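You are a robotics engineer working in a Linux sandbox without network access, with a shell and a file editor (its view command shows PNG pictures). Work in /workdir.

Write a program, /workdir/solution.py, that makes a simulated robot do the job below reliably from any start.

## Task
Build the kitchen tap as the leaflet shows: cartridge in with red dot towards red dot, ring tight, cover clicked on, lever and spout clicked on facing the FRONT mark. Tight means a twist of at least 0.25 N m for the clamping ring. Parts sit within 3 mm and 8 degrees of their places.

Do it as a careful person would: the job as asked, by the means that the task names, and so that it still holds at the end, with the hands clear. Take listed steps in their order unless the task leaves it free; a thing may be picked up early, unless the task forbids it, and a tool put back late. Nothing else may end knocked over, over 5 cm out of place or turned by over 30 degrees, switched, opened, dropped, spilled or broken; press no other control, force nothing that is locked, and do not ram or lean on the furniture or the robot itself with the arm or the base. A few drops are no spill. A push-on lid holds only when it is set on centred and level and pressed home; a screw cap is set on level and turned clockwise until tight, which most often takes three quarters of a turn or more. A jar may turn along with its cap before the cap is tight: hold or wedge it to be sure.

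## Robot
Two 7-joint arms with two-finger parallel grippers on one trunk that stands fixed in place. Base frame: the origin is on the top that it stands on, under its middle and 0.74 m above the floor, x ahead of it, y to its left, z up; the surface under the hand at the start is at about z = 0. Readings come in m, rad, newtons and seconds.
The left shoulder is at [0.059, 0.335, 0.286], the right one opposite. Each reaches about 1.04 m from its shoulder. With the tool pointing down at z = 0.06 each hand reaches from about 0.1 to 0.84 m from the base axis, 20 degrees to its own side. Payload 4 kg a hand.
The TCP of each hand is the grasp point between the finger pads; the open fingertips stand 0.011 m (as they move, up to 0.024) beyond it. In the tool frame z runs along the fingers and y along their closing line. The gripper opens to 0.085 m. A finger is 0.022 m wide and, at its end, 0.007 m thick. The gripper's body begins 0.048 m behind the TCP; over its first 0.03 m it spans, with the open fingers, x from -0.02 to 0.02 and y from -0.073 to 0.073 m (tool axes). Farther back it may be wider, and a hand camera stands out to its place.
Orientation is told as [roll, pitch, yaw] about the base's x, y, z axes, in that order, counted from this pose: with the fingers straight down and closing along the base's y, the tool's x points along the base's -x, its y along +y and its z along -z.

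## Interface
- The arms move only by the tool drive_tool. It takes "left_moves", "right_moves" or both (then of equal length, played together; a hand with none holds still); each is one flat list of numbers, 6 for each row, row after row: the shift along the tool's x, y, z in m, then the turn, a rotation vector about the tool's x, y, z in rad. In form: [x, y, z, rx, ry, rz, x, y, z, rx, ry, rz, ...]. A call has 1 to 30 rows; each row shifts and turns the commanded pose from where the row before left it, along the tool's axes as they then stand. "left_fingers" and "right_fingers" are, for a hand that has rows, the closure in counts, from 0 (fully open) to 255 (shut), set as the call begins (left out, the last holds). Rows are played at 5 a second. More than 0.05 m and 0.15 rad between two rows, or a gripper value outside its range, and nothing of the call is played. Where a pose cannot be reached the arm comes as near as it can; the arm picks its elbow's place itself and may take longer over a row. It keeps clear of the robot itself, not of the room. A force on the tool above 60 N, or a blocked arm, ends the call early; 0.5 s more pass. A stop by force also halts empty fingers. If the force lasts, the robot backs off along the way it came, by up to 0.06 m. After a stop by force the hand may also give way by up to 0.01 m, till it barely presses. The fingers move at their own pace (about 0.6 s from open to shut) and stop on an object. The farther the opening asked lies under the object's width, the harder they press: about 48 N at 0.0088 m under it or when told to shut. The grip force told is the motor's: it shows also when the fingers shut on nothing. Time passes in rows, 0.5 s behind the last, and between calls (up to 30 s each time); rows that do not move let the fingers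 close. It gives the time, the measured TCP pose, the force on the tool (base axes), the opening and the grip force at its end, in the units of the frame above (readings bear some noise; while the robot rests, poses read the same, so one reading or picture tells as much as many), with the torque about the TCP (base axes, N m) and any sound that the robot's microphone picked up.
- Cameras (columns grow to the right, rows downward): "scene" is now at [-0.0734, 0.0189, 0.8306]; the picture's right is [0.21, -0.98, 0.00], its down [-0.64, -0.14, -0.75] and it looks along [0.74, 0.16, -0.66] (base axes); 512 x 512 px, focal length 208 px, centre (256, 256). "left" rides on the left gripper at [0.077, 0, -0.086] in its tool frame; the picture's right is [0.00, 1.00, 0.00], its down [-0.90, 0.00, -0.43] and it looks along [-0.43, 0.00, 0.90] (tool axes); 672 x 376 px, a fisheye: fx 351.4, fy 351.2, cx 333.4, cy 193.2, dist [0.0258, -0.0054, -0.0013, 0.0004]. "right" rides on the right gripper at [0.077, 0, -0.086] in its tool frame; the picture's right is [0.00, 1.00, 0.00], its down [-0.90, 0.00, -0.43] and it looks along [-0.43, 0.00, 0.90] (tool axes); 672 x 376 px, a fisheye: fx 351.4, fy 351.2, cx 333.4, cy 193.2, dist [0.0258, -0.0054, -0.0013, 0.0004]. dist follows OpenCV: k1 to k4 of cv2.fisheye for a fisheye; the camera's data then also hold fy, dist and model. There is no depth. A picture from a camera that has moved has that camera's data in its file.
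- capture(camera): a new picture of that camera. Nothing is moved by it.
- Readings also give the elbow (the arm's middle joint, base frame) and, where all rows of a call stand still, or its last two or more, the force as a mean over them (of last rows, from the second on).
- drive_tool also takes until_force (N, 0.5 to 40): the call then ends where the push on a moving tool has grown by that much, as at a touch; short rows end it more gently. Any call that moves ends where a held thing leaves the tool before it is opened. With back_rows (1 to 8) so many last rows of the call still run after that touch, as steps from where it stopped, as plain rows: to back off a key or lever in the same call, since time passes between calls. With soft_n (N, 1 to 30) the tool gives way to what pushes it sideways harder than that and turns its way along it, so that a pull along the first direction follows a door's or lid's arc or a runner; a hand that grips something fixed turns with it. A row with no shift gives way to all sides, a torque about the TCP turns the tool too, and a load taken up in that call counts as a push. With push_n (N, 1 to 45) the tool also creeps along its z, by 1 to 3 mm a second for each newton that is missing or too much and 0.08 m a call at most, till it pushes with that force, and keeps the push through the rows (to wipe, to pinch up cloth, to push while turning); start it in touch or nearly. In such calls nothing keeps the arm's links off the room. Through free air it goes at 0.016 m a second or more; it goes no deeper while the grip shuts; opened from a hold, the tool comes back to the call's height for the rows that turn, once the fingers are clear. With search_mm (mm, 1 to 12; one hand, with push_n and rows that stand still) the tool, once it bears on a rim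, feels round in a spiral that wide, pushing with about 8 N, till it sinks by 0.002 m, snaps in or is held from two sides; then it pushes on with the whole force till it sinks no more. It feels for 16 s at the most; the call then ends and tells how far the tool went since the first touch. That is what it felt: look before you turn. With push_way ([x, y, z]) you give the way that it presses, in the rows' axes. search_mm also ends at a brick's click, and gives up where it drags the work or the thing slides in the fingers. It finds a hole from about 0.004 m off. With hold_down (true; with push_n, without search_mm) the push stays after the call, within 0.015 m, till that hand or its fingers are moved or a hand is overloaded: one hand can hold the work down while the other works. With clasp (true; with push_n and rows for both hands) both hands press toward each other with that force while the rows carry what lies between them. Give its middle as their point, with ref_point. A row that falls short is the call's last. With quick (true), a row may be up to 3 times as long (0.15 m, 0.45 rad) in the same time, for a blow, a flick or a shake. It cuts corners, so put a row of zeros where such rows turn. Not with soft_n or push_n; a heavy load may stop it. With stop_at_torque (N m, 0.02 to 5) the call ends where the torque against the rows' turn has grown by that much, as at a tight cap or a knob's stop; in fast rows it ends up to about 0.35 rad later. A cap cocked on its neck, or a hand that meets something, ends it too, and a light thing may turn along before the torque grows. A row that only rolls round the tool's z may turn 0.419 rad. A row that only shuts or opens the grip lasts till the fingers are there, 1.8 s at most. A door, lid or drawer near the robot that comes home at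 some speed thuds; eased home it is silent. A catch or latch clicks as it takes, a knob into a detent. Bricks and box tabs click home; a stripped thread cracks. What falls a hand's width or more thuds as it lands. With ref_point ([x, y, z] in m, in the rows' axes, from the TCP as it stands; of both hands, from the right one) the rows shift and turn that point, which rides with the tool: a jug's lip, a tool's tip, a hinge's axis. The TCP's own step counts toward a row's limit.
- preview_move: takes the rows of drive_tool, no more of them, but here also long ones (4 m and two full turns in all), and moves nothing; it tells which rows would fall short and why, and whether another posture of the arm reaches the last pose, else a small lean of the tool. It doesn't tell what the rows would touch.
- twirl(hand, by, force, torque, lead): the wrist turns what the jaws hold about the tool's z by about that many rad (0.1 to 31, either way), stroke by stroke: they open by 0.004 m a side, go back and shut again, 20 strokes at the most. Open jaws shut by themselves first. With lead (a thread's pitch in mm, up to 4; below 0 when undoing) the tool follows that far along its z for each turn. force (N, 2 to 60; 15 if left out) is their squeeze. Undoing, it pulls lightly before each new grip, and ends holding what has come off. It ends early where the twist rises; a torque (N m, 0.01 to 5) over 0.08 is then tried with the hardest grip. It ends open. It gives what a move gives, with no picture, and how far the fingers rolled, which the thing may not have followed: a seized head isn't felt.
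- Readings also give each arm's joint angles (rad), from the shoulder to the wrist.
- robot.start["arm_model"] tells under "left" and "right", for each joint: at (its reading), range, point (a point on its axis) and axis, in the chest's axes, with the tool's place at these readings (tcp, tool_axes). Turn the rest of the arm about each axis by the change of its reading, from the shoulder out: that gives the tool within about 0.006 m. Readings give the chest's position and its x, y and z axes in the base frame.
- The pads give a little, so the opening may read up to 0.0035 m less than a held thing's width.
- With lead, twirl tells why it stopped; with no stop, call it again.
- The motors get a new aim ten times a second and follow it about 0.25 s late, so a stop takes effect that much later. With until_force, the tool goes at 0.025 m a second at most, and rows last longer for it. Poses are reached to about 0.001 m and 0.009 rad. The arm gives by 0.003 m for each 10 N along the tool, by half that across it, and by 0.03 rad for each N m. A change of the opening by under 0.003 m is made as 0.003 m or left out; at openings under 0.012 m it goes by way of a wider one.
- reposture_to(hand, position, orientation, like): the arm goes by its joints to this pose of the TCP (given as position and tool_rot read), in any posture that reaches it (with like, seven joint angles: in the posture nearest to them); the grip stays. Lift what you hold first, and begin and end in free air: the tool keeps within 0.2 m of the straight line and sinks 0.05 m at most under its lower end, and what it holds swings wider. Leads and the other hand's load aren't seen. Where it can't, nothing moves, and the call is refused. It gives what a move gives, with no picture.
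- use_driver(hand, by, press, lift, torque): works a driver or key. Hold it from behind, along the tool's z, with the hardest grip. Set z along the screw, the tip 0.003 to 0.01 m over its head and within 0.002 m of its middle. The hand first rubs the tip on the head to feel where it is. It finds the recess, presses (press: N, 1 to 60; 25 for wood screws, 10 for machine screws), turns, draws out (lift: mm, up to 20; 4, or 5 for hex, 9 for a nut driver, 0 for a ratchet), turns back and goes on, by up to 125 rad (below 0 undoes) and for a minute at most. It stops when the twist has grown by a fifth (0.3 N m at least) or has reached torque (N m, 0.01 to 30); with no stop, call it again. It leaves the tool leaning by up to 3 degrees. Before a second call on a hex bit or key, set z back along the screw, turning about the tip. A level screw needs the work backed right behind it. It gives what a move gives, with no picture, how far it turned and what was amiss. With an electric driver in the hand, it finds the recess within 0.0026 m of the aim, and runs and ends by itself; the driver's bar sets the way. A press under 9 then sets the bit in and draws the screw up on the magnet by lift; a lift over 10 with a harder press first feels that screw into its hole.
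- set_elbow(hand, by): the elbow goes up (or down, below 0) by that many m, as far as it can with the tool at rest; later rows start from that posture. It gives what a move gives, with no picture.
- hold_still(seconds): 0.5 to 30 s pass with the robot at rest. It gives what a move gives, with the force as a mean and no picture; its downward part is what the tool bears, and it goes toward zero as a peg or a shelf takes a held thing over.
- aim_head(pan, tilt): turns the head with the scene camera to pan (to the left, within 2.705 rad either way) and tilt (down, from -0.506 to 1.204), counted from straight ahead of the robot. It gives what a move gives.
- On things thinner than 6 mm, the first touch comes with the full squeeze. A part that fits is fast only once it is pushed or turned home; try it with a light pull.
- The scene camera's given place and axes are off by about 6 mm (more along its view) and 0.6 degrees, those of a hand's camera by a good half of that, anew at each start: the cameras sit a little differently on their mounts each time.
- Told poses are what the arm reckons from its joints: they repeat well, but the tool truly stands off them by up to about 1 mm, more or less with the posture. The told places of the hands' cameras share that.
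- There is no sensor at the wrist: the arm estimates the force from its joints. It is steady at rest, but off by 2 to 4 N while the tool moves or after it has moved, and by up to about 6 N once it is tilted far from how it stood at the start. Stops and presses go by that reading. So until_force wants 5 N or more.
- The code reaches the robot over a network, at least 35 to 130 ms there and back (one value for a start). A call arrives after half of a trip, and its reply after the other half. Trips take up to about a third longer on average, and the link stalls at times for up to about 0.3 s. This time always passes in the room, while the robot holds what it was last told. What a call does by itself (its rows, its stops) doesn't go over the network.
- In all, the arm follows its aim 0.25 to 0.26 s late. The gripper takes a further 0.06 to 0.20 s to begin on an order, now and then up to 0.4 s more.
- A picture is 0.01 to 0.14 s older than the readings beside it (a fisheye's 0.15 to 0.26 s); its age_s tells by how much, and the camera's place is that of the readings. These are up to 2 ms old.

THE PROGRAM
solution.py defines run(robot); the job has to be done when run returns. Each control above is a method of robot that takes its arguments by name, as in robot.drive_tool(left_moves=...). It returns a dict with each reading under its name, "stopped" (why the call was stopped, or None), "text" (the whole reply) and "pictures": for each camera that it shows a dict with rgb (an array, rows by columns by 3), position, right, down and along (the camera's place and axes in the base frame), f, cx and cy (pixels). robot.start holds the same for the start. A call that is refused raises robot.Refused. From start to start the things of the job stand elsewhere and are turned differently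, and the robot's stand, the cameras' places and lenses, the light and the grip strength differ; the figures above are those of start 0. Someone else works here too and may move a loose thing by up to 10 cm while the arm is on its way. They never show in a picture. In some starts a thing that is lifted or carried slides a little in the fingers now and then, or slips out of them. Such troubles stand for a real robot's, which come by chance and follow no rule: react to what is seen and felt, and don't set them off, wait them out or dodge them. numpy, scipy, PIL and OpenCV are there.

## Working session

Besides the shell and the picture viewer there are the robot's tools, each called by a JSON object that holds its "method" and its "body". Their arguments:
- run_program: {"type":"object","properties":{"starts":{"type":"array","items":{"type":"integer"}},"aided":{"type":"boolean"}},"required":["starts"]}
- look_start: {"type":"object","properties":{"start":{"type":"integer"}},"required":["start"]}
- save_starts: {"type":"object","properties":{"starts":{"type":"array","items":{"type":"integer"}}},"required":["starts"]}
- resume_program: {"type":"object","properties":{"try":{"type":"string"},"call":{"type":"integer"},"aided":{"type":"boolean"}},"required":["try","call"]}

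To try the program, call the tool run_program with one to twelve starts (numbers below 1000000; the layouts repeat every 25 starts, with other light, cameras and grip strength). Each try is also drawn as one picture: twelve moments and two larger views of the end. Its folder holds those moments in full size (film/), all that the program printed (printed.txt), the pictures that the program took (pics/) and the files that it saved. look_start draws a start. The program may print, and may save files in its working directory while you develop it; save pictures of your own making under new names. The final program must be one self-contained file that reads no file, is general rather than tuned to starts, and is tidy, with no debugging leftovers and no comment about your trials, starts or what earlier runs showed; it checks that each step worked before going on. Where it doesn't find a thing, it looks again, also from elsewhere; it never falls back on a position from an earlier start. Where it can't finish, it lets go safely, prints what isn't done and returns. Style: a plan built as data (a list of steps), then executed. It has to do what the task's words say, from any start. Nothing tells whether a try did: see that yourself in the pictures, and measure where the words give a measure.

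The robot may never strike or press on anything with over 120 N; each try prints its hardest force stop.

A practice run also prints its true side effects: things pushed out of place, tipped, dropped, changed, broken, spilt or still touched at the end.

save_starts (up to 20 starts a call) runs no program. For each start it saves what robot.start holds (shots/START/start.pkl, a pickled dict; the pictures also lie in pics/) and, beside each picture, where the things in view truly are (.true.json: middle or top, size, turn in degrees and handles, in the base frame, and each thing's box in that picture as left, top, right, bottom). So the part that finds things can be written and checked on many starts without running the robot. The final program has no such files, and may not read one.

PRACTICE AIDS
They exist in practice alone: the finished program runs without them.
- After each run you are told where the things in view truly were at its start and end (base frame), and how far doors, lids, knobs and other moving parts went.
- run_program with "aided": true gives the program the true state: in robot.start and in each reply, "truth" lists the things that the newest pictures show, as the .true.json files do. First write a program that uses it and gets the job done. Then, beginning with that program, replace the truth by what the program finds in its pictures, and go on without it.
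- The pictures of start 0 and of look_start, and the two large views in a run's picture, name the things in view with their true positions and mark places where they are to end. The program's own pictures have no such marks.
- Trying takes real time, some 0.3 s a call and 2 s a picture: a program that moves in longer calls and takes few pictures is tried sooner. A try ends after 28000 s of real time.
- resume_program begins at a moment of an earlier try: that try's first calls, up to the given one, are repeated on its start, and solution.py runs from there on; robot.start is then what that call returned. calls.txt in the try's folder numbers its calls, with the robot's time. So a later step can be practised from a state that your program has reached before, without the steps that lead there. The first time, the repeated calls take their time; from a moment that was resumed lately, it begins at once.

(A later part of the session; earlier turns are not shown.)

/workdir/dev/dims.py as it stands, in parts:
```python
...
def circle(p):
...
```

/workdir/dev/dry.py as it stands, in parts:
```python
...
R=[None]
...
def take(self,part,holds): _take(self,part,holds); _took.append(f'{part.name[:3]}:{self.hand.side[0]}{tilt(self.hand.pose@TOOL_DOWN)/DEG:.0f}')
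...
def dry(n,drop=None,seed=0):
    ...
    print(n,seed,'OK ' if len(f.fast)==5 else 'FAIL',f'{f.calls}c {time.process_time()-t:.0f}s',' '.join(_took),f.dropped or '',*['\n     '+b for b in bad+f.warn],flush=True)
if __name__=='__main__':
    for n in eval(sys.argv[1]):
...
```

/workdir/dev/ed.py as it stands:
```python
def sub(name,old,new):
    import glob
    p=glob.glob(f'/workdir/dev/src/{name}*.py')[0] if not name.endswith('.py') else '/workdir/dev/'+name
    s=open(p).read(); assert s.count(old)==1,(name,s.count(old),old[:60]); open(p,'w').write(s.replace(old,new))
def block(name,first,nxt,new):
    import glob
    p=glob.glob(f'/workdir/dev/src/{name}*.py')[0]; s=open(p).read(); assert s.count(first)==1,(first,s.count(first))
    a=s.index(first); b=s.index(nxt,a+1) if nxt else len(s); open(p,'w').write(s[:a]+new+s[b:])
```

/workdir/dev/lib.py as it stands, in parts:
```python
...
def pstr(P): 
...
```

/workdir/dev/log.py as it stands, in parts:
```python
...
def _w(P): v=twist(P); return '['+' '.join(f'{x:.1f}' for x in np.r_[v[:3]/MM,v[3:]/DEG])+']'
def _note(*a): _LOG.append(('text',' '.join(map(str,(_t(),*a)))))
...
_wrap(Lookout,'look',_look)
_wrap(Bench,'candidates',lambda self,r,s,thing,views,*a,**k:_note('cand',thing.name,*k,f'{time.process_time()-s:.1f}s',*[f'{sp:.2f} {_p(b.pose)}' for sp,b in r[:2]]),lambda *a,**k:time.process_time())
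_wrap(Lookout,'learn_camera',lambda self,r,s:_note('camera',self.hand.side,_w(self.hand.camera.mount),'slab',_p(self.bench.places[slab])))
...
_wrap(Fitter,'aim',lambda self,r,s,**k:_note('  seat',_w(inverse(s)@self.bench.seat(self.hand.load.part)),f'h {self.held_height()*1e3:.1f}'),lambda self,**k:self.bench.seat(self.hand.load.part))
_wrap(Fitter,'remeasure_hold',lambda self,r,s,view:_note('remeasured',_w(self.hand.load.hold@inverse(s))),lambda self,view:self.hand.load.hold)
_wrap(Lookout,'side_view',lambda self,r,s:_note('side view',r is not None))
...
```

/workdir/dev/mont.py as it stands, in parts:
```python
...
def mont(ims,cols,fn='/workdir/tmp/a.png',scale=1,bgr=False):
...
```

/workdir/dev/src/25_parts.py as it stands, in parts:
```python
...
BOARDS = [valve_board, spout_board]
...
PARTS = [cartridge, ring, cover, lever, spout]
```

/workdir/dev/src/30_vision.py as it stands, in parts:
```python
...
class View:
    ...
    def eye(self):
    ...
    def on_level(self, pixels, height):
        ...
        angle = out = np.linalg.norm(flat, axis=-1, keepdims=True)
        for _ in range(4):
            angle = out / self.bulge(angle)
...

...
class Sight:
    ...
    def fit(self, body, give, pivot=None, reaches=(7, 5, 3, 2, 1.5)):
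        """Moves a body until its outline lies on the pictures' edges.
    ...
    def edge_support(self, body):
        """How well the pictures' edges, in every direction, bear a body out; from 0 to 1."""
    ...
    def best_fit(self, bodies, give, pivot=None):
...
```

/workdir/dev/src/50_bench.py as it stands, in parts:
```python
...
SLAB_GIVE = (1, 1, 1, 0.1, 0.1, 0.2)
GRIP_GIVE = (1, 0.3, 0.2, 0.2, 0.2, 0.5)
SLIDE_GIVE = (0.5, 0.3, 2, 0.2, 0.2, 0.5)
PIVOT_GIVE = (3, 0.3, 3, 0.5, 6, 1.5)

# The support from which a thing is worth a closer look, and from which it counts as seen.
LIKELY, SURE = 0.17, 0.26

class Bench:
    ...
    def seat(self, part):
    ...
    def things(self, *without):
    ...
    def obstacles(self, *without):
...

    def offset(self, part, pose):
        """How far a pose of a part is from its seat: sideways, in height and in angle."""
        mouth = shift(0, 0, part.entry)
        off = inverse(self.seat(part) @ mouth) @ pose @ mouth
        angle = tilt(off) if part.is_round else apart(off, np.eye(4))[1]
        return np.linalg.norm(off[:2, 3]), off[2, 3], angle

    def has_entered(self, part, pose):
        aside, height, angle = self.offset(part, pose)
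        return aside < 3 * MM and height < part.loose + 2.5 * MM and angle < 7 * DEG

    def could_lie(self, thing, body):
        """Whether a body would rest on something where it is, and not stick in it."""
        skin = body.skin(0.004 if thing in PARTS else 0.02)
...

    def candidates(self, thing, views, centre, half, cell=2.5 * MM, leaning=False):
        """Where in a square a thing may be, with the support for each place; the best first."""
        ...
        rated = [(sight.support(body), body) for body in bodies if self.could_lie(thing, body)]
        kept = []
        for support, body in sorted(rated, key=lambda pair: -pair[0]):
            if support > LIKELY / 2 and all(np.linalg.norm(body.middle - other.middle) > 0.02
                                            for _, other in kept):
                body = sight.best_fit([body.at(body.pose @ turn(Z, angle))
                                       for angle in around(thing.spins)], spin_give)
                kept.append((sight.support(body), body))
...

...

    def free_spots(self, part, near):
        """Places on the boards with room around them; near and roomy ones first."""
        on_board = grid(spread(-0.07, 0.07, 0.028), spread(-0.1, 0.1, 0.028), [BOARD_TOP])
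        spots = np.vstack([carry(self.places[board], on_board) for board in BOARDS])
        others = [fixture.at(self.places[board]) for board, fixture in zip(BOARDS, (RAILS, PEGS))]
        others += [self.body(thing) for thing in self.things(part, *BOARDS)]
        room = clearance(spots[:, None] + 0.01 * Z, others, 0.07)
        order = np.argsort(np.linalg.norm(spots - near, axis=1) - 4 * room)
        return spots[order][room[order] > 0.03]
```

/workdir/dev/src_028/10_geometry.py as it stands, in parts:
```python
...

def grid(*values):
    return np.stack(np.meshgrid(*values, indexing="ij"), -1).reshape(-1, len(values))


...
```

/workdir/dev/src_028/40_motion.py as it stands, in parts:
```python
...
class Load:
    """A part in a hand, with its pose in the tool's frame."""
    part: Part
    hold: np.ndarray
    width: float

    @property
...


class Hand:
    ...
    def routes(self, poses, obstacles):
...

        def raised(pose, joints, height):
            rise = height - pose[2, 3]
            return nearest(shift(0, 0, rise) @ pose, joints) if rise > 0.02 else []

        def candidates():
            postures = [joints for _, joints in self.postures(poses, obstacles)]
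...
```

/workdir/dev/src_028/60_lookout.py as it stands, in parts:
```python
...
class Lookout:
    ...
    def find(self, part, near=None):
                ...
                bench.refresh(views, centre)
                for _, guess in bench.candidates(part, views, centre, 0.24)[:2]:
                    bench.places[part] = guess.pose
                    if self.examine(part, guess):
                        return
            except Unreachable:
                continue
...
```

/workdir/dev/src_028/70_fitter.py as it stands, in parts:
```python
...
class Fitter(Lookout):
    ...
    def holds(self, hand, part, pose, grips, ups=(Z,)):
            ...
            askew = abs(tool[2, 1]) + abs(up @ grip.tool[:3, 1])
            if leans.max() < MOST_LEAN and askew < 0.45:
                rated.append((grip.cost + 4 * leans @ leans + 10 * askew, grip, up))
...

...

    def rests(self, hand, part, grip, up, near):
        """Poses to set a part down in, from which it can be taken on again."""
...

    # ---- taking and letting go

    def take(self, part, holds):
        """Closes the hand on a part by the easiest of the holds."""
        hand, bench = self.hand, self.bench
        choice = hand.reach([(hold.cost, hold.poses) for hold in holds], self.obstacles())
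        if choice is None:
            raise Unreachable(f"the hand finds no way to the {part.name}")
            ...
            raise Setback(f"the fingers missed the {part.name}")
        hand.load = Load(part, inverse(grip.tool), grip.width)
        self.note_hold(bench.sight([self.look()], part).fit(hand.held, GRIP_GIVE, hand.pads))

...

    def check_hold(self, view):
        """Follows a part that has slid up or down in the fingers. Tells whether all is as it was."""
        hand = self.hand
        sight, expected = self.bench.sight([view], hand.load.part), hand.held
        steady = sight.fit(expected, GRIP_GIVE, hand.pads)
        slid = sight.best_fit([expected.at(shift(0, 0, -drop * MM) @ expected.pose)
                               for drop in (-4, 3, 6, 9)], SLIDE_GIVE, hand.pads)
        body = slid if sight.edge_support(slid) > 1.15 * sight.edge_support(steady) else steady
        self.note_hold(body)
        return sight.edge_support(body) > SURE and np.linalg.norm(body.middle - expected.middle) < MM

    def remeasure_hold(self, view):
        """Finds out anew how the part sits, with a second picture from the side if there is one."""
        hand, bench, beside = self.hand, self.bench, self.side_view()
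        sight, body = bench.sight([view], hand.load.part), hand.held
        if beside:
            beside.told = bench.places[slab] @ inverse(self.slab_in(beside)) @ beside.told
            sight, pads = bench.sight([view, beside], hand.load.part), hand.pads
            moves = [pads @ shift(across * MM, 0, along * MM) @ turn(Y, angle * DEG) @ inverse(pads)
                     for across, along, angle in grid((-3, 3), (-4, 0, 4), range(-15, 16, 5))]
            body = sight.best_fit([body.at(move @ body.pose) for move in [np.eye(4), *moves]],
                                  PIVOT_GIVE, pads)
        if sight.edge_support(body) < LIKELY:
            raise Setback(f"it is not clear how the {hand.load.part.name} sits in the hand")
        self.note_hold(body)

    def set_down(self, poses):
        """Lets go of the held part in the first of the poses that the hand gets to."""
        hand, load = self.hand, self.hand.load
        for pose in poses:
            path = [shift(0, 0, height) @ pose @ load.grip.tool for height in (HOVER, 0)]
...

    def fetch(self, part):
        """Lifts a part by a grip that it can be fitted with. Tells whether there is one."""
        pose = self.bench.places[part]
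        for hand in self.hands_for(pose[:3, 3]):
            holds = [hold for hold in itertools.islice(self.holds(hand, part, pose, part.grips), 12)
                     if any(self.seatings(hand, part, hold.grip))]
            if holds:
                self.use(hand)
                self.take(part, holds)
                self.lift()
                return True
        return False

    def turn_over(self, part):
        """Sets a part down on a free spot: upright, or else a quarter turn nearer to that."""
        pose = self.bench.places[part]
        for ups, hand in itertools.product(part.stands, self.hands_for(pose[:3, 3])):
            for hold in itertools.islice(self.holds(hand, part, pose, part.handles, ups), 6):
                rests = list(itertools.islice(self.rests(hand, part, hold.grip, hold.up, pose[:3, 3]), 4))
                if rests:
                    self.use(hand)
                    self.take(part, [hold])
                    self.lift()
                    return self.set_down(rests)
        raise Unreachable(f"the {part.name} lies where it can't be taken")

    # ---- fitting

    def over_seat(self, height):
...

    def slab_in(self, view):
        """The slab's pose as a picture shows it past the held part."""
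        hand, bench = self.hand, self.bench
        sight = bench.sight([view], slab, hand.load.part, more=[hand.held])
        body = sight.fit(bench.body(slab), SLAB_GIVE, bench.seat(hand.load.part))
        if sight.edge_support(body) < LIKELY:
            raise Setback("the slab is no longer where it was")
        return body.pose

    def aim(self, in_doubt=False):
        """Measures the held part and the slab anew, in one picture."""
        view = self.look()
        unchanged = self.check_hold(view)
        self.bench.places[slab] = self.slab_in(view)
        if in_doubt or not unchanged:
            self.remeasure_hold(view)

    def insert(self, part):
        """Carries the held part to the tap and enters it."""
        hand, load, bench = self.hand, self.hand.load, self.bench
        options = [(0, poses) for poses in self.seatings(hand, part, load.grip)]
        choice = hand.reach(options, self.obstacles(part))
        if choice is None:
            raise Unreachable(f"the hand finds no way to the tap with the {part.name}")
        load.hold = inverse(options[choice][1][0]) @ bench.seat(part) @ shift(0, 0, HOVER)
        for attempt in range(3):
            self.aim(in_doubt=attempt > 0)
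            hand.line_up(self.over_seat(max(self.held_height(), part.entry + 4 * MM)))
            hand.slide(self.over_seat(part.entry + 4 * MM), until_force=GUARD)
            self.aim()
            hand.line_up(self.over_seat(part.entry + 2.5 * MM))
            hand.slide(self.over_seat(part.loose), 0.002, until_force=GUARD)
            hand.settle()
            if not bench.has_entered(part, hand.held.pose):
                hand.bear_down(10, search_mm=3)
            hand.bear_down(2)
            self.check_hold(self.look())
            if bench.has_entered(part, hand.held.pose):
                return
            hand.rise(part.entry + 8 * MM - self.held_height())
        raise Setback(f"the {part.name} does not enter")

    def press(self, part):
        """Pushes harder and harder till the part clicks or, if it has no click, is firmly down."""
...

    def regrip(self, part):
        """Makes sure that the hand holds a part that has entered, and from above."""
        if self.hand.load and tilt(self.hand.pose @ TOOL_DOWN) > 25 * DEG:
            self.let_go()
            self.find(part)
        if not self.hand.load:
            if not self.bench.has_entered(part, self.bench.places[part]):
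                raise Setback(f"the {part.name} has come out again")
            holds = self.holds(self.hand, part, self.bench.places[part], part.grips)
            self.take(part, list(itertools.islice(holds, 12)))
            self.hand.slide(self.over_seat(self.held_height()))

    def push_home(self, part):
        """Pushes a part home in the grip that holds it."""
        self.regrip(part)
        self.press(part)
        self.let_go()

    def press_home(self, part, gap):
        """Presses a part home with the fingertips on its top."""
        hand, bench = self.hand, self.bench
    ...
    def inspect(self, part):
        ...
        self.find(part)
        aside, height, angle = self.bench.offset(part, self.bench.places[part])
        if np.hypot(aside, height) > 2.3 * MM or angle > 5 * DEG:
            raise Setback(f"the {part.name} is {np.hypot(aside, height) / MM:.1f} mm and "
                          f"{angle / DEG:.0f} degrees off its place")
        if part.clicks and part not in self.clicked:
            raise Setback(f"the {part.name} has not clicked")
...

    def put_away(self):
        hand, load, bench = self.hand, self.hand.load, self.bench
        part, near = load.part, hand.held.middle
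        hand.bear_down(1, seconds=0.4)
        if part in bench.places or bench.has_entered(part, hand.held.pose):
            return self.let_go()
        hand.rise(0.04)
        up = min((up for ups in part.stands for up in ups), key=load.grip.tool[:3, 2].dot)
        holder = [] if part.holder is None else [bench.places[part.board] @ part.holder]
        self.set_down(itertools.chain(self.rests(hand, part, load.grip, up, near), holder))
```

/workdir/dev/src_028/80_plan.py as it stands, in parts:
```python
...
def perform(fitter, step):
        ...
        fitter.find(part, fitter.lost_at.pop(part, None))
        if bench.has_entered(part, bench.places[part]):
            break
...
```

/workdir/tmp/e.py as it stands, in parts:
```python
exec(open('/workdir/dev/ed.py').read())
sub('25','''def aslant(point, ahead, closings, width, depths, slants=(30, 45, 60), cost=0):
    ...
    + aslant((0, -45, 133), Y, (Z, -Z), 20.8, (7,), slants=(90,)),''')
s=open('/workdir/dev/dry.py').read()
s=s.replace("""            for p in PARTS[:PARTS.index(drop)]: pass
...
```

```bash
cd /workdir/dev; cat > /workdir/tmp/e1.py <<'EOF'
exec(open('/workdir/dev/ed.py').read())
sub('50','''# The support from which a thing is worth a closer look, and from which it counts as seen.
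LIKELY, SURE = 0.17, 0.26''','''# The support from which a thing is worth a closer look, from which it counts as seen, and from
# which a part in the fingers is taken to sit as it is thought to.
LIKELY, SURE, PLAIN = 0.17, 0.26, 0.34''')
block('50','    def offset(self, part, pose):','    def could_lie(','''    def offset(self, part, pose):
        """How far a pose of a part is from its seat: sideways, in height, in tilt and in turn."""
        mouth = shift(0, 0, part.entry)
        off = inverse(self.seat(part) @ mouth) @ pose @ mouth
        return np.linalg.norm(off[:2, 3]), off[2, 3], tilt(off), abs(heading(off)) * (not part.is_round)

    def has_entered(self, part, pose, fully=False):
        """Whether the tap guides a part; with fully, whether only force takes it any deeper."""
        aside, height, tilted, turned = self.offset(part, pose)
        highest = part.loose + 2.5 * MM if fully else part.entry - 4 * MM
        return aside < 3 * MM and -3 * MM < height < highest and tilted < 9 * DEG and turned < 25 * DEG

''')
block('50','    def free_spots(',None,'''    def free_spots(self, part, near):
        """Places on the boards with room around them, well apart; near and roomy ones first."""
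        on_board = grid(spread(-0.07, 0.07, 0.02), spread(-0.1, 0.1, 0.02), [BOARD_TOP])
        spots = np.vstack([carry(self.places[board], on_board) for board in BOARDS])
        others = [fixture.at(self.places[board]) for board, fixture in zip(BOARDS, (RAILS, PEGS))]
        others += [self.body(thing) for thing in self.things(part, *BOARDS)]
        room = clearance(spots[:, None] + 0.01 * Z, others, 0.08)
        order = np.argsort(np.linalg.norm(spots - near, axis=1) - 4 * room)
        return thinned(spots[order][room[order] > 0.03], 0.055)
''')
sub('50','''        kept = []
        for spot in spots:
            if all(np.linalg.norm(spot[:2] - other[:2]) > 0.08 for other in kept):
                kept.append(np.r_[spot[:2], 0.02])
        return kept
''','''        return thinned([np.r_[spot[:2], 0.02] for spot in spots], 0.08)
''')
sub('10','''def grid(*values):''','''def thinned(points, spacing):
    """The points without those that lie close to an earlier one."""
    kept = []
    for point in points:
        if all(np.linalg.norm(point - other) > spacing for other in kept):
            kept.append(point)
    return kept


def grid(*values):''')
sub('60','''                for _, guess in bench.candidates(part, views, centre, 0.24)[:2]:
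                    bench.places[part] = guess.pose
                    if self.examine(part, guess):
                        return
''','''                for cell, leaning in ((2.5 * MM, False), (3.5 * MM, True)):
                    for _, guess in bench.candidates(part, views, centre, 0.24, cell, leaning)[:2]:
                        bench.places[part] = guess.pose
                        if self.examine(part, guess):
                            return
''')
sub('40','''    """A part in a hand, with its pose in the tool's frame."""
    part: Part
    hold: np.ndarray
    width: float
''','''    """A part in a hand, with its pose in the tool's frame and the pose that it was taken from."""
    part: Part
    hold: np.ndarray
    width: float
    origin: np.ndarray
''')
sub('70','Load(part, inverse(grip.tool), grip.width)','Load(part, inverse(grip.tool), grip.width, body.pose)')
sub('70','askew < 0.45','askew < 0.8')
block('70','    def rests(self','    # ---- taking and letting go','''    def fitting_holds(self, hand, part, pose):
        """Holds by which a part can be taken from a pose straight to its seat."""
        return (hold for hold in itertools.islice(self.holds(hand, part, pose, part.grips), 12)
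                if any(self.seatings(hand, part, hold.grip)))

    def leads_on(self, part, pose, stands):
        """Whether a hand can take a part from a pose to its seat or to one of the stands."""
        return any(any(self.fitting_holds(hand, part, pose))
                   or any(any(self.holds(hand, part, pose, part.handles, ups)) for ups in stands)
                   for hand in self.hands_for(pose[:3, 3]))

    def rests(self, hand, part, grip, up, near):
        """Poses on free spots in which a hand can let go of a part with a direction up."""
        others = self.bench.obstacles(part)
        fingers = carry(resting(up) @ grip.tool, finger_points(grip.width + 0.012, 0.03))
        fall = max(0, 2 * MM - fingers[:, 2].min() - laid(part, up, np.zeros(3), 0)[2, 3])
        for spot, yaw in itertools.product(self.bench.free_spots(part, near)[:10], around(8)):
            pose = laid(part, up, spot + fall * Z, yaw)
            if (fall < 8 * MM and clearance(part.shape.at(pose).skin(0.006) + 0.006 * Z, others) > 0.005
                    and self.hold_at(hand, part, pose, grip)):
                yield pose

''')
block('70','    def check_hold(self','    def set_down(','''    def check_hold(self, view):
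        """Follows a part that has slid up or down in the fingers. Tells whether all is as it was."""
        hand = self.hand
        sight, expected = self.bench.sight([view], hand.load.part), hand.held
        steady = sight.fit(expected, GRIP_GIVE, hand.pads)
        slid = sight.best_fit([expected.at(shift(0, 0, rise * MM) @ expected.pose)
                               for rise in (-10, -7, -4, 4, 7, 10)], SLIDE_GIVE, hand.pads)
        body = slid if sight.edge_support(slid) > 1.15 * sight.edge_support(steady) else steady
        self.note_hold(body)
        return sight.edge_support(body) > PLAIN and np.linalg.norm(body.middle - expected.middle) < MM

    def remeasure_hold(self, view):
        """Finds out anew how the part sits, with a second picture from the side if there is one."""
        hand, bench, beside = self.hand, self.bench, self.side_view()
        sight, body, pads = bench.sight([view], hand.load.part), hand.held, hand.pads
        if beside:
            stone = self.slab_in(beside)
            if stone:
                beside.told = bench.places[slab] @ stone.back @ beside.told
            sight = bench.sight([view, beside], hand.load.part)
        moves = [pads @ shift(across * MM, 0, along * MM) @ turn(Y, angle * DEG) @ inverse(pads)
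                 for across, along, angle in grid((-3, 3), (-4, 0, 4), range(-35, 36, 5))]
        moved = sight.best_fit([body.at(move @ body.pose) for move in [np.eye(4), *moves]], PIVOT_GIVE, pads)
        if beside or sight.edge_support(moved) > 1.15 * sight.edge_support(body):
            body = moved
        if sight.edge_support(body) < (SURE + LIKELY) / 2:
            raise Setback(f"it is not clear how the {hand.load.part.name} sits in the hand")
        self.note_hold(body)

''')
block('70','    def fetch(self','    # ---- fitting','''    def fetch(self, part):
        """Lifts a part by a grip that it can be fitted with. Tells whether there is one."""
        pose = self.bench.places[part]
        for hand in self.hands_for(pose[:3, 3]):
            holds = list(self.fitting_holds(hand, part, pose))
            if holds:
                self.use(hand)
                self.take(part, holds)
                self.lift()
                return True
        return False

    def turn_over(self, part):
        """Sets a part down on a free spot, as near to ready for fitting as one move gets it."""
        pose = self.bench.places[part]
        for (rank, ups), hand in itertools.product(enumerate(part.stands), self.hands_for(pose[:3, 3])):
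            for hold in itertools.islice(self.holds(hand, part, pose, part.handles, ups), 6):
                rests = (rest for rest in self.rests(hand, part, hold.grip, hold.up, pose[:3, 3])
                         if self.leads_on(part, rest, part.stands[:rank]))
                rests = list(itertools.islice(rests, 4))
                if rests:
                    self.use(hand)
                    self.take(part, [hold])
                    self.lift()
                    return self.set_down(rests)
        raise Unreachable(f"the {part.name} lies where it can't be taken")

''')
block('70','    def slab_in(self','    def press(self','''    def slab_in(self, view):
        """The slab as a picture shows it past the held part, or None."""
        hand, bench = self.hand, self.bench
        sight = bench.sight([view], slab, hand.load.part, more=[hand.held])
        body = sight.fit(bench.body(slab), SLAB_GIVE, bench.seat(hand.load.part))
        return body if sight.edge_support(body) > LIKELY else None

    def aim(self, in_doubt=False):
        """Measures the held part and the slab anew, in one picture."""
        hand, part, view = self.hand, self.hand.load.part, self.look()
        unchanged = self.check_hold(view)
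        stone = self.slab_in(view)
        if not stone:
            raise Setback("the slab is no longer where it was")
        self.bench.places[slab] = stone.pose
        if in_doubt or not unchanged:
            self.remeasure_hold(view)
            poses = [self.over_seat(part.entry + above) for above in (4 * MM, -4 * MM)]
            if not hand.postures(poses, self.obstacles(part)):
                raise Setback(f"the {part.name} has turned too far in the fingers")

    def insert(self, part):
        """Carries the held part to the tap and enters it."""
        hand, load, bench = self.hand, self.hand.load, self.bench
        options = [(0, poses) for poses in self.seatings(hand, part, load.grip)]
        choice = hand.reach(options, self.obstacles(part))
        if choice is None:
            raise Unreachable(f"the hand finds no way to the tap with the {part.name}")
        load.hold = inverse(options[choice][1][0]) @ bench.seat(part) @ shift(0, 0, HOVER)
        for attempt in range(4):
            self.aim(in_doubt=attempt > 0)
            hand.line_up(self.over_seat(max(self.held_height(), part.entry + 4 * MM)))
            hand.slide(self.over_seat(part.entry + 4 * MM), until_force=GUARD)
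            self.aim()
            hand.line_up(self.over_seat(part.entry + 2.5 * MM))
            hand.slide(self.over_seat(part.loose), 0.002, until_force=GUARD)
            hand.settle()
            if not bench.has_entered(part, hand.held.pose):
                hand.bear_down(10, search_mm=3)
            hand.bear_down(2)
            view = self.look()
            if not self.check_hold(view) and bench.has_entered(part, hand.held.pose):
                self.remeasure_hold(view)
            if bench.has_entered(part, hand.held.pose):
                return
            hand.rise(max(0.01, part.entry + 8 * MM - self.held_height()))
        raise Setback(f"the {part.name} does not enter")

''')
block('70','    def regrip(self','    def push_home(','''    def regrip(self, part):
        """Makes sure that a hand holds a part that has entered, firmly and from above."""
        if self.hand.load and (part.firm_grips or tilt(self.hand.pose @ TOOL_DOWN) > 25 * DEG):
            self.let_go()
            self.find(part)
        if self.hand.load:
            return
        pose = self.bench.places[part]
        if not self.bench.has_entered(part, pose):
            raise Setback(f"the {part.name} has come out again")
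        for hand in self.hands_for(pose[:3, 3]):
            holds = list(itertools.islice(self.holds(hand, part, pose, part.firm_grips or part.grips), 12))
            if holds:
                self.use(hand)
                self.take(part, holds)
                hand.slide(self.over_seat(self.held_height()))
                return
        raise Unreachable(f"no hand gets at the {part.name} on the tap")

''')
sub('70','''        hand, bench = self.hand, self.bench
        self.regrip(part)
        hand.bear_down(6''','''        self.regrip(part)
        hand, bench = self.hand, self.bench
        hand.bear_down(6''')
sub('70','''        aside, height, angle = self.bench.offset(part, self.bench.places[part])
        if np.hypot(aside, height) > 2.3 * MM or angle > 5 * DEG:
            raise Setback(f"the {part.name} is {np.hypot(aside, height) / MM:.1f} mm and "
                          f"{angle / DEG:.0f} degrees off its place")
''','''        offset = self.bench.offset(part, self.bench.places[part])
        distance, angle = np.hypot(*offset[:2]), np.hypot(*offset[2:])
        if distance > 2.6 * MM or angle > 5.5 * DEG:
            raise Setback(f"the {part.name} is {distance / MM:.1f} mm and "
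                          f"{angle / DEG:.0f} degrees off its place")
''')
block('70','    def put_away(self',None,'''    def put_away(self):
        """Puts the held part back where it came from, or else on a free spot."""
        hand, load, bench = self.hand, self.hand.load, self.bench
        hand.bear_down(1, seconds=0.4)
        if load.part in bench.places or bench.has_entered(load.part, hand.held.pose):
            return self.let_go()
        if clearance(hand.held.skin(0.006), bench.obstacles()) < 0.02:
            hand.rise(0.04)
        back = [] if bench.has_entered(load.part, load.origin) else [load.origin]
        self.set_down(itertools.chain(back, self.rests(
            hand, load.part, load.grip, hand.held.pose[2, :3], hand.held.middle)))
''')
sub('80','bench.has_entered(part, bench.places[part]):','bench.has_entered(part, bench.places[part], fully=True):')
sub('80','for _ in range(4):','for _ in range(5):')
sub('log.py',"_note('remeasured',_w(self.hand.load.hold@inverse(s)))","_note('remeasured',_w(self.hand.load.hold@inverse(s)),f'own support {self.bench.sight([view],self.hand.load.part).edge_support(self.hand.held):.2f}')")
sub('log.py',"_note('cand',thing.name,*k,","_note('cand',thing.name,*a[3:],")
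EOF
python /workdir/tmp/e1.py && export OMP_NUM_THREADS=1 && (timeout 560 python dry.py "range(0,13)" > /workdir/tmp/d0.txt 2>&1 & timeout 560 python dry.py "range(13,25)" > /workdir/tmp/d1.txt 2>&1; wait); cat /workdir/tmp/d0.txt /workdir/tmp/d1.txt
```

```text
0 0 OK  254c 14s car:r0 cla:r0 cov:r0 lev:l17 spo:l3 spo:l0 
1 0 OK  259c 14s car:r0 cla:r0 cov:l0 lev:l2 spo:l3 spo:l0 
2 0 OK  257c 14s car:r0 cla:r0 cov:r0 lev:l2 spo:l3 spo:l0 
3 0 OK  260c 14s car:r0 cla:r0 cov:r0 lev:l13 spo:l3 spo:l0 
4 0 OK  259c 15s car:r0 cla:r0 cov:r0 lev:l2 spo:l3 spo:l0 
5 0 OK  257c 14s car:r0 cla:r0 cov:r0 lev:l2 spo:l3 spo:l0 
6 0 OK  283c 17s car:r28 car:l0 cla:r0 cov:r0 lev:l2 spo:l3 spo:l0 
7 0 OK  283c 17s car:r0 cla:r0 cov:r0 lev:l11 lev:l12 spo:l3 spo:l0 
8 0 OK  264c 15s car:r0 cla:r0 cov:r0 lev:l11 spo:l3 spo:l0 
9 0 OK  258c 14s car:r0 cla:r0 cov:r0 lev:l2 spo:l3 spo:l0 
10 0 OK  263c 16s car:l0 cla:r0 cov:r0 lev:l11 spo:l3 spo:l0 
11 0 OK  257c 14s car:r0 cla:r0 cov:r0 lev:l2 spo:l3 spo:l0 
12 0 OK  258c 14s car:r0 cla:r0 cov:r0 lev:l2 spo:l3 spo:l0 
13 0 OK  260c 14s car:r0 cla:r0 cov:r0 lev:l2 spo:l3 spo:l0 
14 0 OK  266c 16s car:r0 cla:r0 cov:r0 lev:l2 spo:l3 spo:l0 
15 0 OK  256c 13s car:r0 cla:r0 cov:r0 lev:l2 spo:l3 spo:l0 
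16 0 OK  259c 13s car:r0 cla:r0 cov:r0 lev:l2 spo:l3 spo:l0 
17 0 OK  283c 16s car:r0 cla:r0 cov:r0 lev:l11 lev:l12 spo:l3 spo:l0  
     HIT lever reposture spout -5 in insert
18 0 OK  257c 15s car:r0 cla:r0 cov:r0 lev:l11 spo:l3 spo:l0 
19 0 OK  258c 14s car:r0 cla:r0 cov:r0 lev:l2 spo:l3 spo:l0 
20 0 OK  260c 15s car:r0 cla:r0 cov:r0 lev:l2 spo:l3 spo:l0 
21 0 OK  260c 14s car:r0 cla:r0 cov:r0 lev:l2 spo:l3 spo:l0 
22 0 OK  262c 14s car:r0 cla:r0 cov:r0 lev:l2 spo:l3 spo:l0 
23 0 OK  285c 17s car:r45 car:l0 cla:r0 cov:r0 lev:l2 spo:l3 spo:l0 
24 0 OK  255c 14s car:r0 cla:r0 cov:r0 lev:l2 spo:l3 spo:l0 
```

```bash
cd /workdir/dev; export OMP_NUM_THREADS=1; cat > /workdir/tmp/x.py <<'EOF'
import sys; sys.argv=['x']
src=open('/workdir/dev/dry.py').read().replace("if __name__=='__main__':","if 0:")
exec(src)
_leg=Hand.leg_is_clear
def leg(self,first,last,obstacles):
    r=_leg(self,first,last,obstacles)
    if r and self.load and self.load.part is lever:
        joints=np.linspace(first,last,30); poses=self.arm.forward(joints)[0]
        sys.stdout.write(str(np.round(clearance(along_poses(poses,self.hull()),obstacles,.03)*1e3))+f' n={int(np.abs(last - first).max() / 0.06) + 5} {pstr(poses[0])} -> {pstr(poses[-1])}\n')
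    return r
Hand.leg_is_clear=leg
dry(17)
EOF
python /workdir/tmp/x.py & (timeout 500 python dry.py "range(0,25,2)" lever 1 > /workdir/tmp/d0.txt 2>&1); wait; cat /workdir/tmp/d0.txt
```

```text
[30. 30. 30. 30. 30. 30. 30. 30. 30. 30. 30. 30. 30. 30. 30. 30. 30. 30. 30. 30. 30. 30. 30. 30. 30. 30. 30. 30. 30. 30.] n=7 (578.1,149.4,102.0) yaw -91.1 tilt 169.0 -> (578.1,149.4,170.0) yaw -91.1 tilt 169.0
[30. 30. 30. 30. 30. 30. 30. 29. 29. 29. 30. 30. 30. 30. 30. 30. 30. 30. 30. 30. 30. 29. 23. 18. 14. 10.  7.  6.  5.  5.] n=73 (578.1,149.4,170.0) yaw -91.1 tilt 169.0 -> (626.0,143.7,170.0) yaw -116.1 tilt 180.0
[30. 30. 30. 30. 30. 30. 30. 30. 30. 30. 30. 30. 30. 30. 30. 30. 30. 30. 30. 30. 30. 30. 30. 30. 30. 30. 30. 30. 30. 30.] n=10 (578.1,149.4,102.0) yaw -91.1 tilt 169.0 -> (578.1,149.4,230.0) yaw -91.1 tilt 169.0
[30. 30. 30. 30. 30. 30. 30. 30. 30. 30. 30. 30. 30. 30. 30. 30. 30. 30. 30. 30. 30. 30. 30. 30. 30. 30. 30. 30. 30. 30.] n=72 (578.1,149.4,230.0) yaw -91.1 tilt 169.0 -> (626.0,143.7,230.0) yaw -116.1 tilt 180.0
[30. 30. 30. 30. 30. 30. 30. 30. 30. 30. 30. 30. 30. 30. 30. 30. 30. 30. 30. 30. 30. 30. 30. 30. 30. 30. 30. 30. 30. 30.] n=13 (578.1,149.4,102.0) yaw -91.1 tilt 169.0 -> (578.1,149.4,300.0) yaw -91.1 tilt 169.0
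[30. 30. 30. 30. 30. 30. 30. 30. 30. 30. 30. 30. 30. 30. 30. 30. 30. 30. 30. 30. 30. 30. 30. 30. 30. 30. 30. 30. 30. 30.] n=72 (578.1,149.4,300.0) yaw -91.1 tilt 169.0 -> (626.0,143.7,300.0) yaw -116.1 tilt 180.0
[30. 30. 30. 30. 30. 30. 30. 30. 30. 30. 29. 27. 25. 25. 24. 24. 25. 26. 27. 29. 29. 28. 29. 30. 30. 30. 30. 30. 26. 16.] n=65 (578.1,149.4,102.0) yaw -91.1 tilt 169.0 -> (626.0,143.7,106.5) yaw -116.1 tilt 180.0
[30. 28. 26. 24. 22. 20. 18. 16. 14. 12. 11. 10.  9.  9.  9. 10. 10. 10. 10.  8.  6.  4.  3.  1. -1. -3. -4. -5. -5. -5.] n=7 (607.6,125.3,102.0) yaw 45.0 tilt 167.6 -> (607.6,125.3,170.0) yaw 45.0 tilt 167.6
[-5.  0.  6. 13. 21. 30. 30. 30. 30. 30. 30. 30. 30. 30. 30. 30. 30. 30. 30. 30. 30. 30. 30. 30. 30. 30. 30. 30. 30. 30.] n=65 (607.6,125.3,170.0) yaw 45.0 tilt 167.6 -> (536.6,-9.3,199.3) yaw 71.8 tilt 180.0
17 0 OK  283c 17s car:r0 cla:r0 cov:r0 lev:l11 lev:l12 spo:l3 spo:l0  
     HIT lever reposture spout -5 in insert
0 0 OK  162c 12s lev:l17 lev:l15 lev:l30 lev:l12 lever up[-0. -1. -0.] (496.0,188.2,22.1) yaw -31.6 tilt 90.0 
     Setback: the lever slipped out of the fingers x1
2 0 FAIL 1110c 108s lev:l2 lev:l0 lev:l0 lev:l0 lev:l0 lev:l0 lev:l0 lev:l0 lev:l0 lev:l0 lev:l0 lev:l0 lev:l0 lev:l0 lev:l0 lev:l0 lev:l0 lev:l0 lev:l0 lev:l0 lev:l0 lev:l0 lev:l0 lev:l0 lev:l0 lev:l0 lev:l0 lev:l0 lev:l0 lev:l0 lev:l0 lev:l0 lev:l0 lev:l0 lev:l0 lev:l0 lev:l0 lev:l0 lev:l0 lev:l0 lev:l0 lev:l0 lev:l0 lev:l0 lev:l0 lev:l0 lever up[-0. -0. -1.] (563.5,221.2,32.1) yaw 0.0 tilt 180.0 
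     Setback: the lever slipped out of the fingers x1 
     Setback: the lever will not stand upright x9 
     NOT done: lever clicked on, facing FRONT
4 0 FAIL 124c 11s lev:l2 lever up[-1. -0. -0.] (599.8,214.3,22.1) yaw 56.4 tilt 90.0 
     Setback: the lever slipped out of the fingers x1 
     Setback: the lever lies where it can't be taken x9 
     NOT done: lever clicked on, facing FRONT
6 0 OK  135c 9s lev:l2 lev:l12 lev:l12 lever up[0.  0.2 1. ] (528.3,281.8,12.4) yaw -13.8 tilt 12.4 
     Setback: the lever slipped out of the fingers x1
8 0 OK  189c 12s lev:l11 lev:l0 lev:l45 lev:r30 lev:r12 lever up[-0. -0. -1.] (587.3,217.2,32.1) yaw 0.0 tilt 180.0 
     Setback: the lever slipped out of the fingers x1
10 0 FAIL 124c 12s lev:l11 lever up[0.  0.2 1. ] (516.9,249.4,12.4) yaw 68.7 tilt 12.4 
     Setback: the lever slipped out of the fingers x1 
     Setback: the lever lies where it can't be taken x9 
     NOT done: lever clicked on, facing FRONT
12 0 FAIL 1197c 152s lev:l2 lev:l0 lev:l0 lev:l0 lev:l0 lev:l0 lev:l0 lev:l0 lev:l0 lev:l0 lev:l0 lev:l0 lev:l0 lev:l0 lev:l0 lev:l0 lev:l0 lev:l0 lev:l0 lev:l0 lev:l0 lev:l0 lev:l0 lev:l0 lev:l0 lev:l0 lev:l0 lev:l0 lev:l0 lev:l0 lev:l0 lev:l0 lev:l0 lev:l0 lev:l0 lev:l0 lev:l0 lev:l0 lev:l0 lev:l0 lev:l0 lev:l0 lev:l0 lev:l0 lev:l0 lev:l0 lever up[-1. -0. -0.] (521.3,191.4,22.1) yaw 129.8 tilt 90.0 
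     Setback: the lever slipped out of the fingers x1 
     Setback: the lever will not stand upright x9 
     NOT done: lever clicked on, facing FRONT
14 0 OK  240c 15s lev:l2 lev:l15 lev:l15 lev:l0 lev:l15 lev:l30 lev:l12 lever up[-0. -0. -1.] (486.7,31.9,59.1) yaw 0.0 tilt 180.0 
     Setback: the lever slipped out of the fingers x1 
     Setback: there is no place to set the lever down x2
16 0 OK  162c 12s lev:l2 lev:l15 lev:l30 lev:r12 lever up[-0. -1. -0.] (459.2,136.8,22.1) yaw 28.8 tilt 90.0 
     Setback: the lever slipped out of the fingers x1
18 0 OK  160c 12s lev:l11 lev:l15 lev:l45 lev:r12 lever up[-0. -1. -0.] (564.8,150.4,22.1) yaw -56.3 tilt 90.0 
     Setback: the lever slipped out of the fingers x1
20 0 FAIL 143c 12s lev:l2 lever up[1. 0. 0.] (473.4,305.6,22.1) yaw 42.3 tilt 90.0 
     Setback: the lever slipped out of the fingers x1 
     Setback: the lever lies where it can't be taken x9 
     NOT done: lever clicked on, facing FRONT
22 0 OK  190c 15s lev:l2 lev:l0 lev:r15 lev:r45 lev:l12 lever up[-1. -0. -0.] (521.7,213.5,22.1) yaw 68.5 tilt 90.0 
     Setback: the lever slipped out of the fingers x1
24 0 FAIL 108c 11s lev:l2 lever up[-1. -0. -0.] (403.8,121.4,13.1) yaw 126.4 tilt 90.0 
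     Setback: the lever slipped out of the fingers x1 
     Setback: the lever lies where it can't be taken x9 
     NOT done: lever clicked on, facing FRONT
```

```bash
cd /workdir/dev; export OMP_NUM_THREADS=1; cat > /workdir/tmp/e2.py <<'EOF'
exec(open('/workdir/dev/ed.py').read())
sub('40','''        def raised(pose, joints, height):
            rise = height - pose[2, 3]
            return nearest(shift(0, 0, rise) @ pose, joints) if rise > 0.02 else []
''','''        def raised(pose, joints, height):
            above = shift(0, 0, height - pose[2, 3]) @ pose
            is_free = clearance(carry(above, self.hull()), obstacles) > 0.015
            return nearest(above, joints) if is_free and height > pose[2, 3] + 0.02 else []
''')
sub('50','room = clearance(spots[:, None] + 0.01 * Z, others, 0.08)','room = clearance(spots[:, None] + np.outer((0.01, 0.06, 0.11), Z), others, 0.08)')
EOF
python /workdir/tmp/e2.py; cat > /workdir/dev/why.py <<'EOF'
# why.py part layouts seed: draws the dropped state and tells why holds fail
import sys; A=sys.argv[1:]; sys.argv=['x']
exec(open('/workdir/dev/dry.py').read().replace("if __name__=='__main__':","if 0:"))
from collections import Counter
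part=eval(A[0]); ims=[]
class Stop(Exception): pass
def to(self,p):
    pose=self.bench.places[p]; im=np.full((450,450,3),255,np.uint8); c=pose[:2,3]
    for t in self.bench.places:
        sk=self.bench.body(t).skin(.003 if t in PARTS else .005); sk=sk[np.argsort(sk[:,2])]
        for x,y,z in sk:
            cv2.circle(im,(int(225-(y-c[1])*1e3),int(225-(x-c[0])*1e3)),2,(255,0,0) if t is p else (0,int(min(255,z*1800)),int(max(0,255-z*3000))),-1)
    ims.append(im)
    for hand in self.hands:
        for rank,ups in enumerate(p.stands):
            C=Counter()
            for grip in p.handles:
                tool,pointing=pose@grip.tool,grip.tool[:3,2]; up=min(ups,key=pointing.dot)
                leans=np.arccos(np.clip([-tool[2,2],-up@pointing],-1,1)); askew=abs(tool[2,1])+abs(up@grip.tool[:3,1])
                if leans.max()>MOST_LEAN or askew>.8: continue
                ob=self.bench.obstacles(p); way=[tool@shift(0,0,-b) for b in np.linspace(standoff(p,grip),0,6)]; lifted=shift(0,0,HOVER)@tool
                bad=[t.name for t in self.bench.things(p) if not has_room([tool,lifted]+way,[grip.width+.01],[t.room.at(self.bench.places[t]) if t.room else self.bench.body(t)])]
                if not has_room([tool],[grip.width],[TABLE]): bad=['table']
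                if bad: C['+'.join(bad)]+=1
                elif not hand.postures([way[0],tool,lifted],ob): C['posture']+=1
                elif not self.hold_at(hand,p,pose,grip): C['self']+=1
                else:
                    r=list(itertools.islice(self.rests(hand,p,grip,up,pose[:3,3]),30)); C['no rest' if not r else 'ok' if any(self.leads_on(p,x,p.stands[:rank]) for x in r) else 'no lead']+=1
            sys.stdout.write(f'  {hand.side} rank {rank} {dict(C)}\n')
    raise Stop
_to=Fitter.turn_over
Fitter.turn_over=lambda self,p: to(self,p) if R[0].dropped else _to(self,p)
traceback.format_exc=lambda:''
for n,s in eval(A[1]): dry(n,part,s)
mont(ims,3)
EOF
cat mont.py; python why.py lever "[(n,0) for n in (2,4,10,12,20,24)]"
```

```text
import pickle,sys,cv2,numpy as np
def mont(ims,cols,fn='/workdir/tmp/a.png',scale=1,bgr=False):
    ims=[cv2.resize(np.ascontiguousarray(i),None,fx=scale,fy=scale,interpolation=cv2.INTER_CUBIC) if scale!=1 else i for i in ims]
    h=max(i.shape[0] for i in ims); w=max(i.shape[1] for i in ims)
    rows=-(-len(ims)//cols); out=np.zeros((rows*h,cols*w,3),np.uint8)
    for k,i in enumerate(ims):
        if i.ndim==2: i=np.dstack([i]*3)
        out[k//cols*h:k//cols*h+i.shape[0],k%cols*w:k%cols*w+i.shape[1]]=i
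    cv2.imwrite(fn,out if bgr else out[...,::-1])
  left rank 0 {}
  left rank 1 {'table': 4, 'leaflet+spout parts board': 12, 'spout parts board': 4}
  left rank 2 {'spout parts board': 29, 'slab+spout parts board': 3, 'table': 8, 'leaflet+spout parts board': 20, 'leaflet': 8, 'ok': 4}
  right rank 0 {}
  right rank 1 {'table': 4, 'leaflet+spout parts board': 12, 'spout parts board': 4}
  right rank 2 {'spout parts board': 29, 'slab+spout parts board': 3, 'table': 8, 'leaflet+spout parts board': 20, 'leaflet': 8, 'posture': 4}
2 0 FAIL 74c 17s lev:l2 lever up[-0. -0. -1.] (563.5,221.2,32.1) yaw 0.0 tilt 180.0 
     Setback: the lever slipped out of the fingers x1 
      x1
  left rank 0 {}
  left rank 1 {'spout': 14, 'table': 2}
  left rank 2 {'leaflet+spout': 2, 'spout': 30, 'table': 2}
  right rank 0 {}
  right rank 1 {'spout': 14, 'table': 2}
  right rank 2 {'leaflet+spout': 2, 'spout': 30, 'table': 2}
4 0 FAIL 73c 10s lev:l2 lever up[-1. -0. -0.] (599.8,214.3,22.1) yaw 56.4 tilt 90.0 
     Setback: the lever slipped out of the fingers x1 
      x1
  left rank 0 {'table': 6, 'leaflet+spout parts board': 6, 'leaflet+spout parts board+spout': 1, 'spout parts board+spout': 13, 'spout parts board': 1, 'leaflet': 1, 'spout': 12}
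  left rank 1 {'spout parts board+spout': 8, 'table': 4}
  left rank 2 {}
  right rank 0 {'table': 6, 'leaflet+spout parts board': 6, 'leaflet+spout parts board+spout': 1, 'spout parts board+spout': 13, 'spout parts board': 1, 'leaflet': 1, 'spout': 12}
  right rank 1 {'spout parts board+spout': 8, 'table': 4}
  right rank 2 {}
10 0 FAIL 73c 9s lev:l11 lever up[0.  0.2 1. ] (516.9,249.4,12.4) yaw 68.7 tilt 12.4 
     Setback: the lever slipped out of the fingers x1 
      x1
  left rank 0 {}
  left rank 1 {'no rest': 4, 'spout parts board+spout': 5, 'spout': 5, 'table': 2}
  left rank 2 {'ok': 19, 'spout parts board+spout': 5, 'spout': 8, 'table': 2}
  right rank 0 {}
  right rank 1 {'posture': 4, 'spout parts board+spout': 5, 'spout': 5, 'table': 2}
  right rank 2 {'ok': 12, 'posture': 7, 'spout parts board+spout': 5, 'spout': 8, 'table': 2}
12 0 FAIL 73c 59s lev:l2 lever up[-1. -0. -0.] (521.3,191.4,22.1) yaw 129.8 tilt 90.0 
     Setback: the lever slipped out of the fingers x1 
      x1
  left rank 0 {}
  left rank 1 {'table': 2, 'spout': 14}
  left rank 2 {'table': 2, 'spout': 32}
  right rank 0 {}
  right rank 1 {'table': 2, 'spout': 14}
  right rank 2 {'table': 2, 'spout': 32}
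20 0 FAIL 76c 10s lev:l2 lever up[1. 0. 0.] (473.4,305.6,22.1) yaw 42.3 tilt 90.0 
     Setback: the lever slipped out of the fingers x1 
      x1
  left rank 0 {}
  left rank 1 {'leaflet': 6, 'leaflet+slab': 6, 'table': 3, 'leaflet+slab+spout': 1}
  left rank 2 {'leaflet+slab+cartridge+clamping ring+cover': 8, 'leaflet+slab+clamping ring+cover': 4, 'leaflet': 12, 'leaflet+slab': 6, 'table': 3, 'leaflet+slab+spout': 1}
  right rank 0 {}
  right rank 1 {'leaflet': 6, 'leaflet+slab': 6, 'table': 3, 'leaflet+slab+spout': 1}
  right rank 2 {'leaflet+slab+cartridge+clamping ring+cover': 8, 'leaflet+slab+clamping ring+cover': 4, 'leaflet': 12, 'leaflet+slab': 6, 'table': 3, 'leaflet+slab+spout': 1}
24 0 FAIL 72c 10s lev:l2 lever up[-1. -0. -0.] (403.8,121.4,13.1) yaw 126.4 tilt 90.0 
     Setback: the lever slipped out of the fingers x1 
      x1
```

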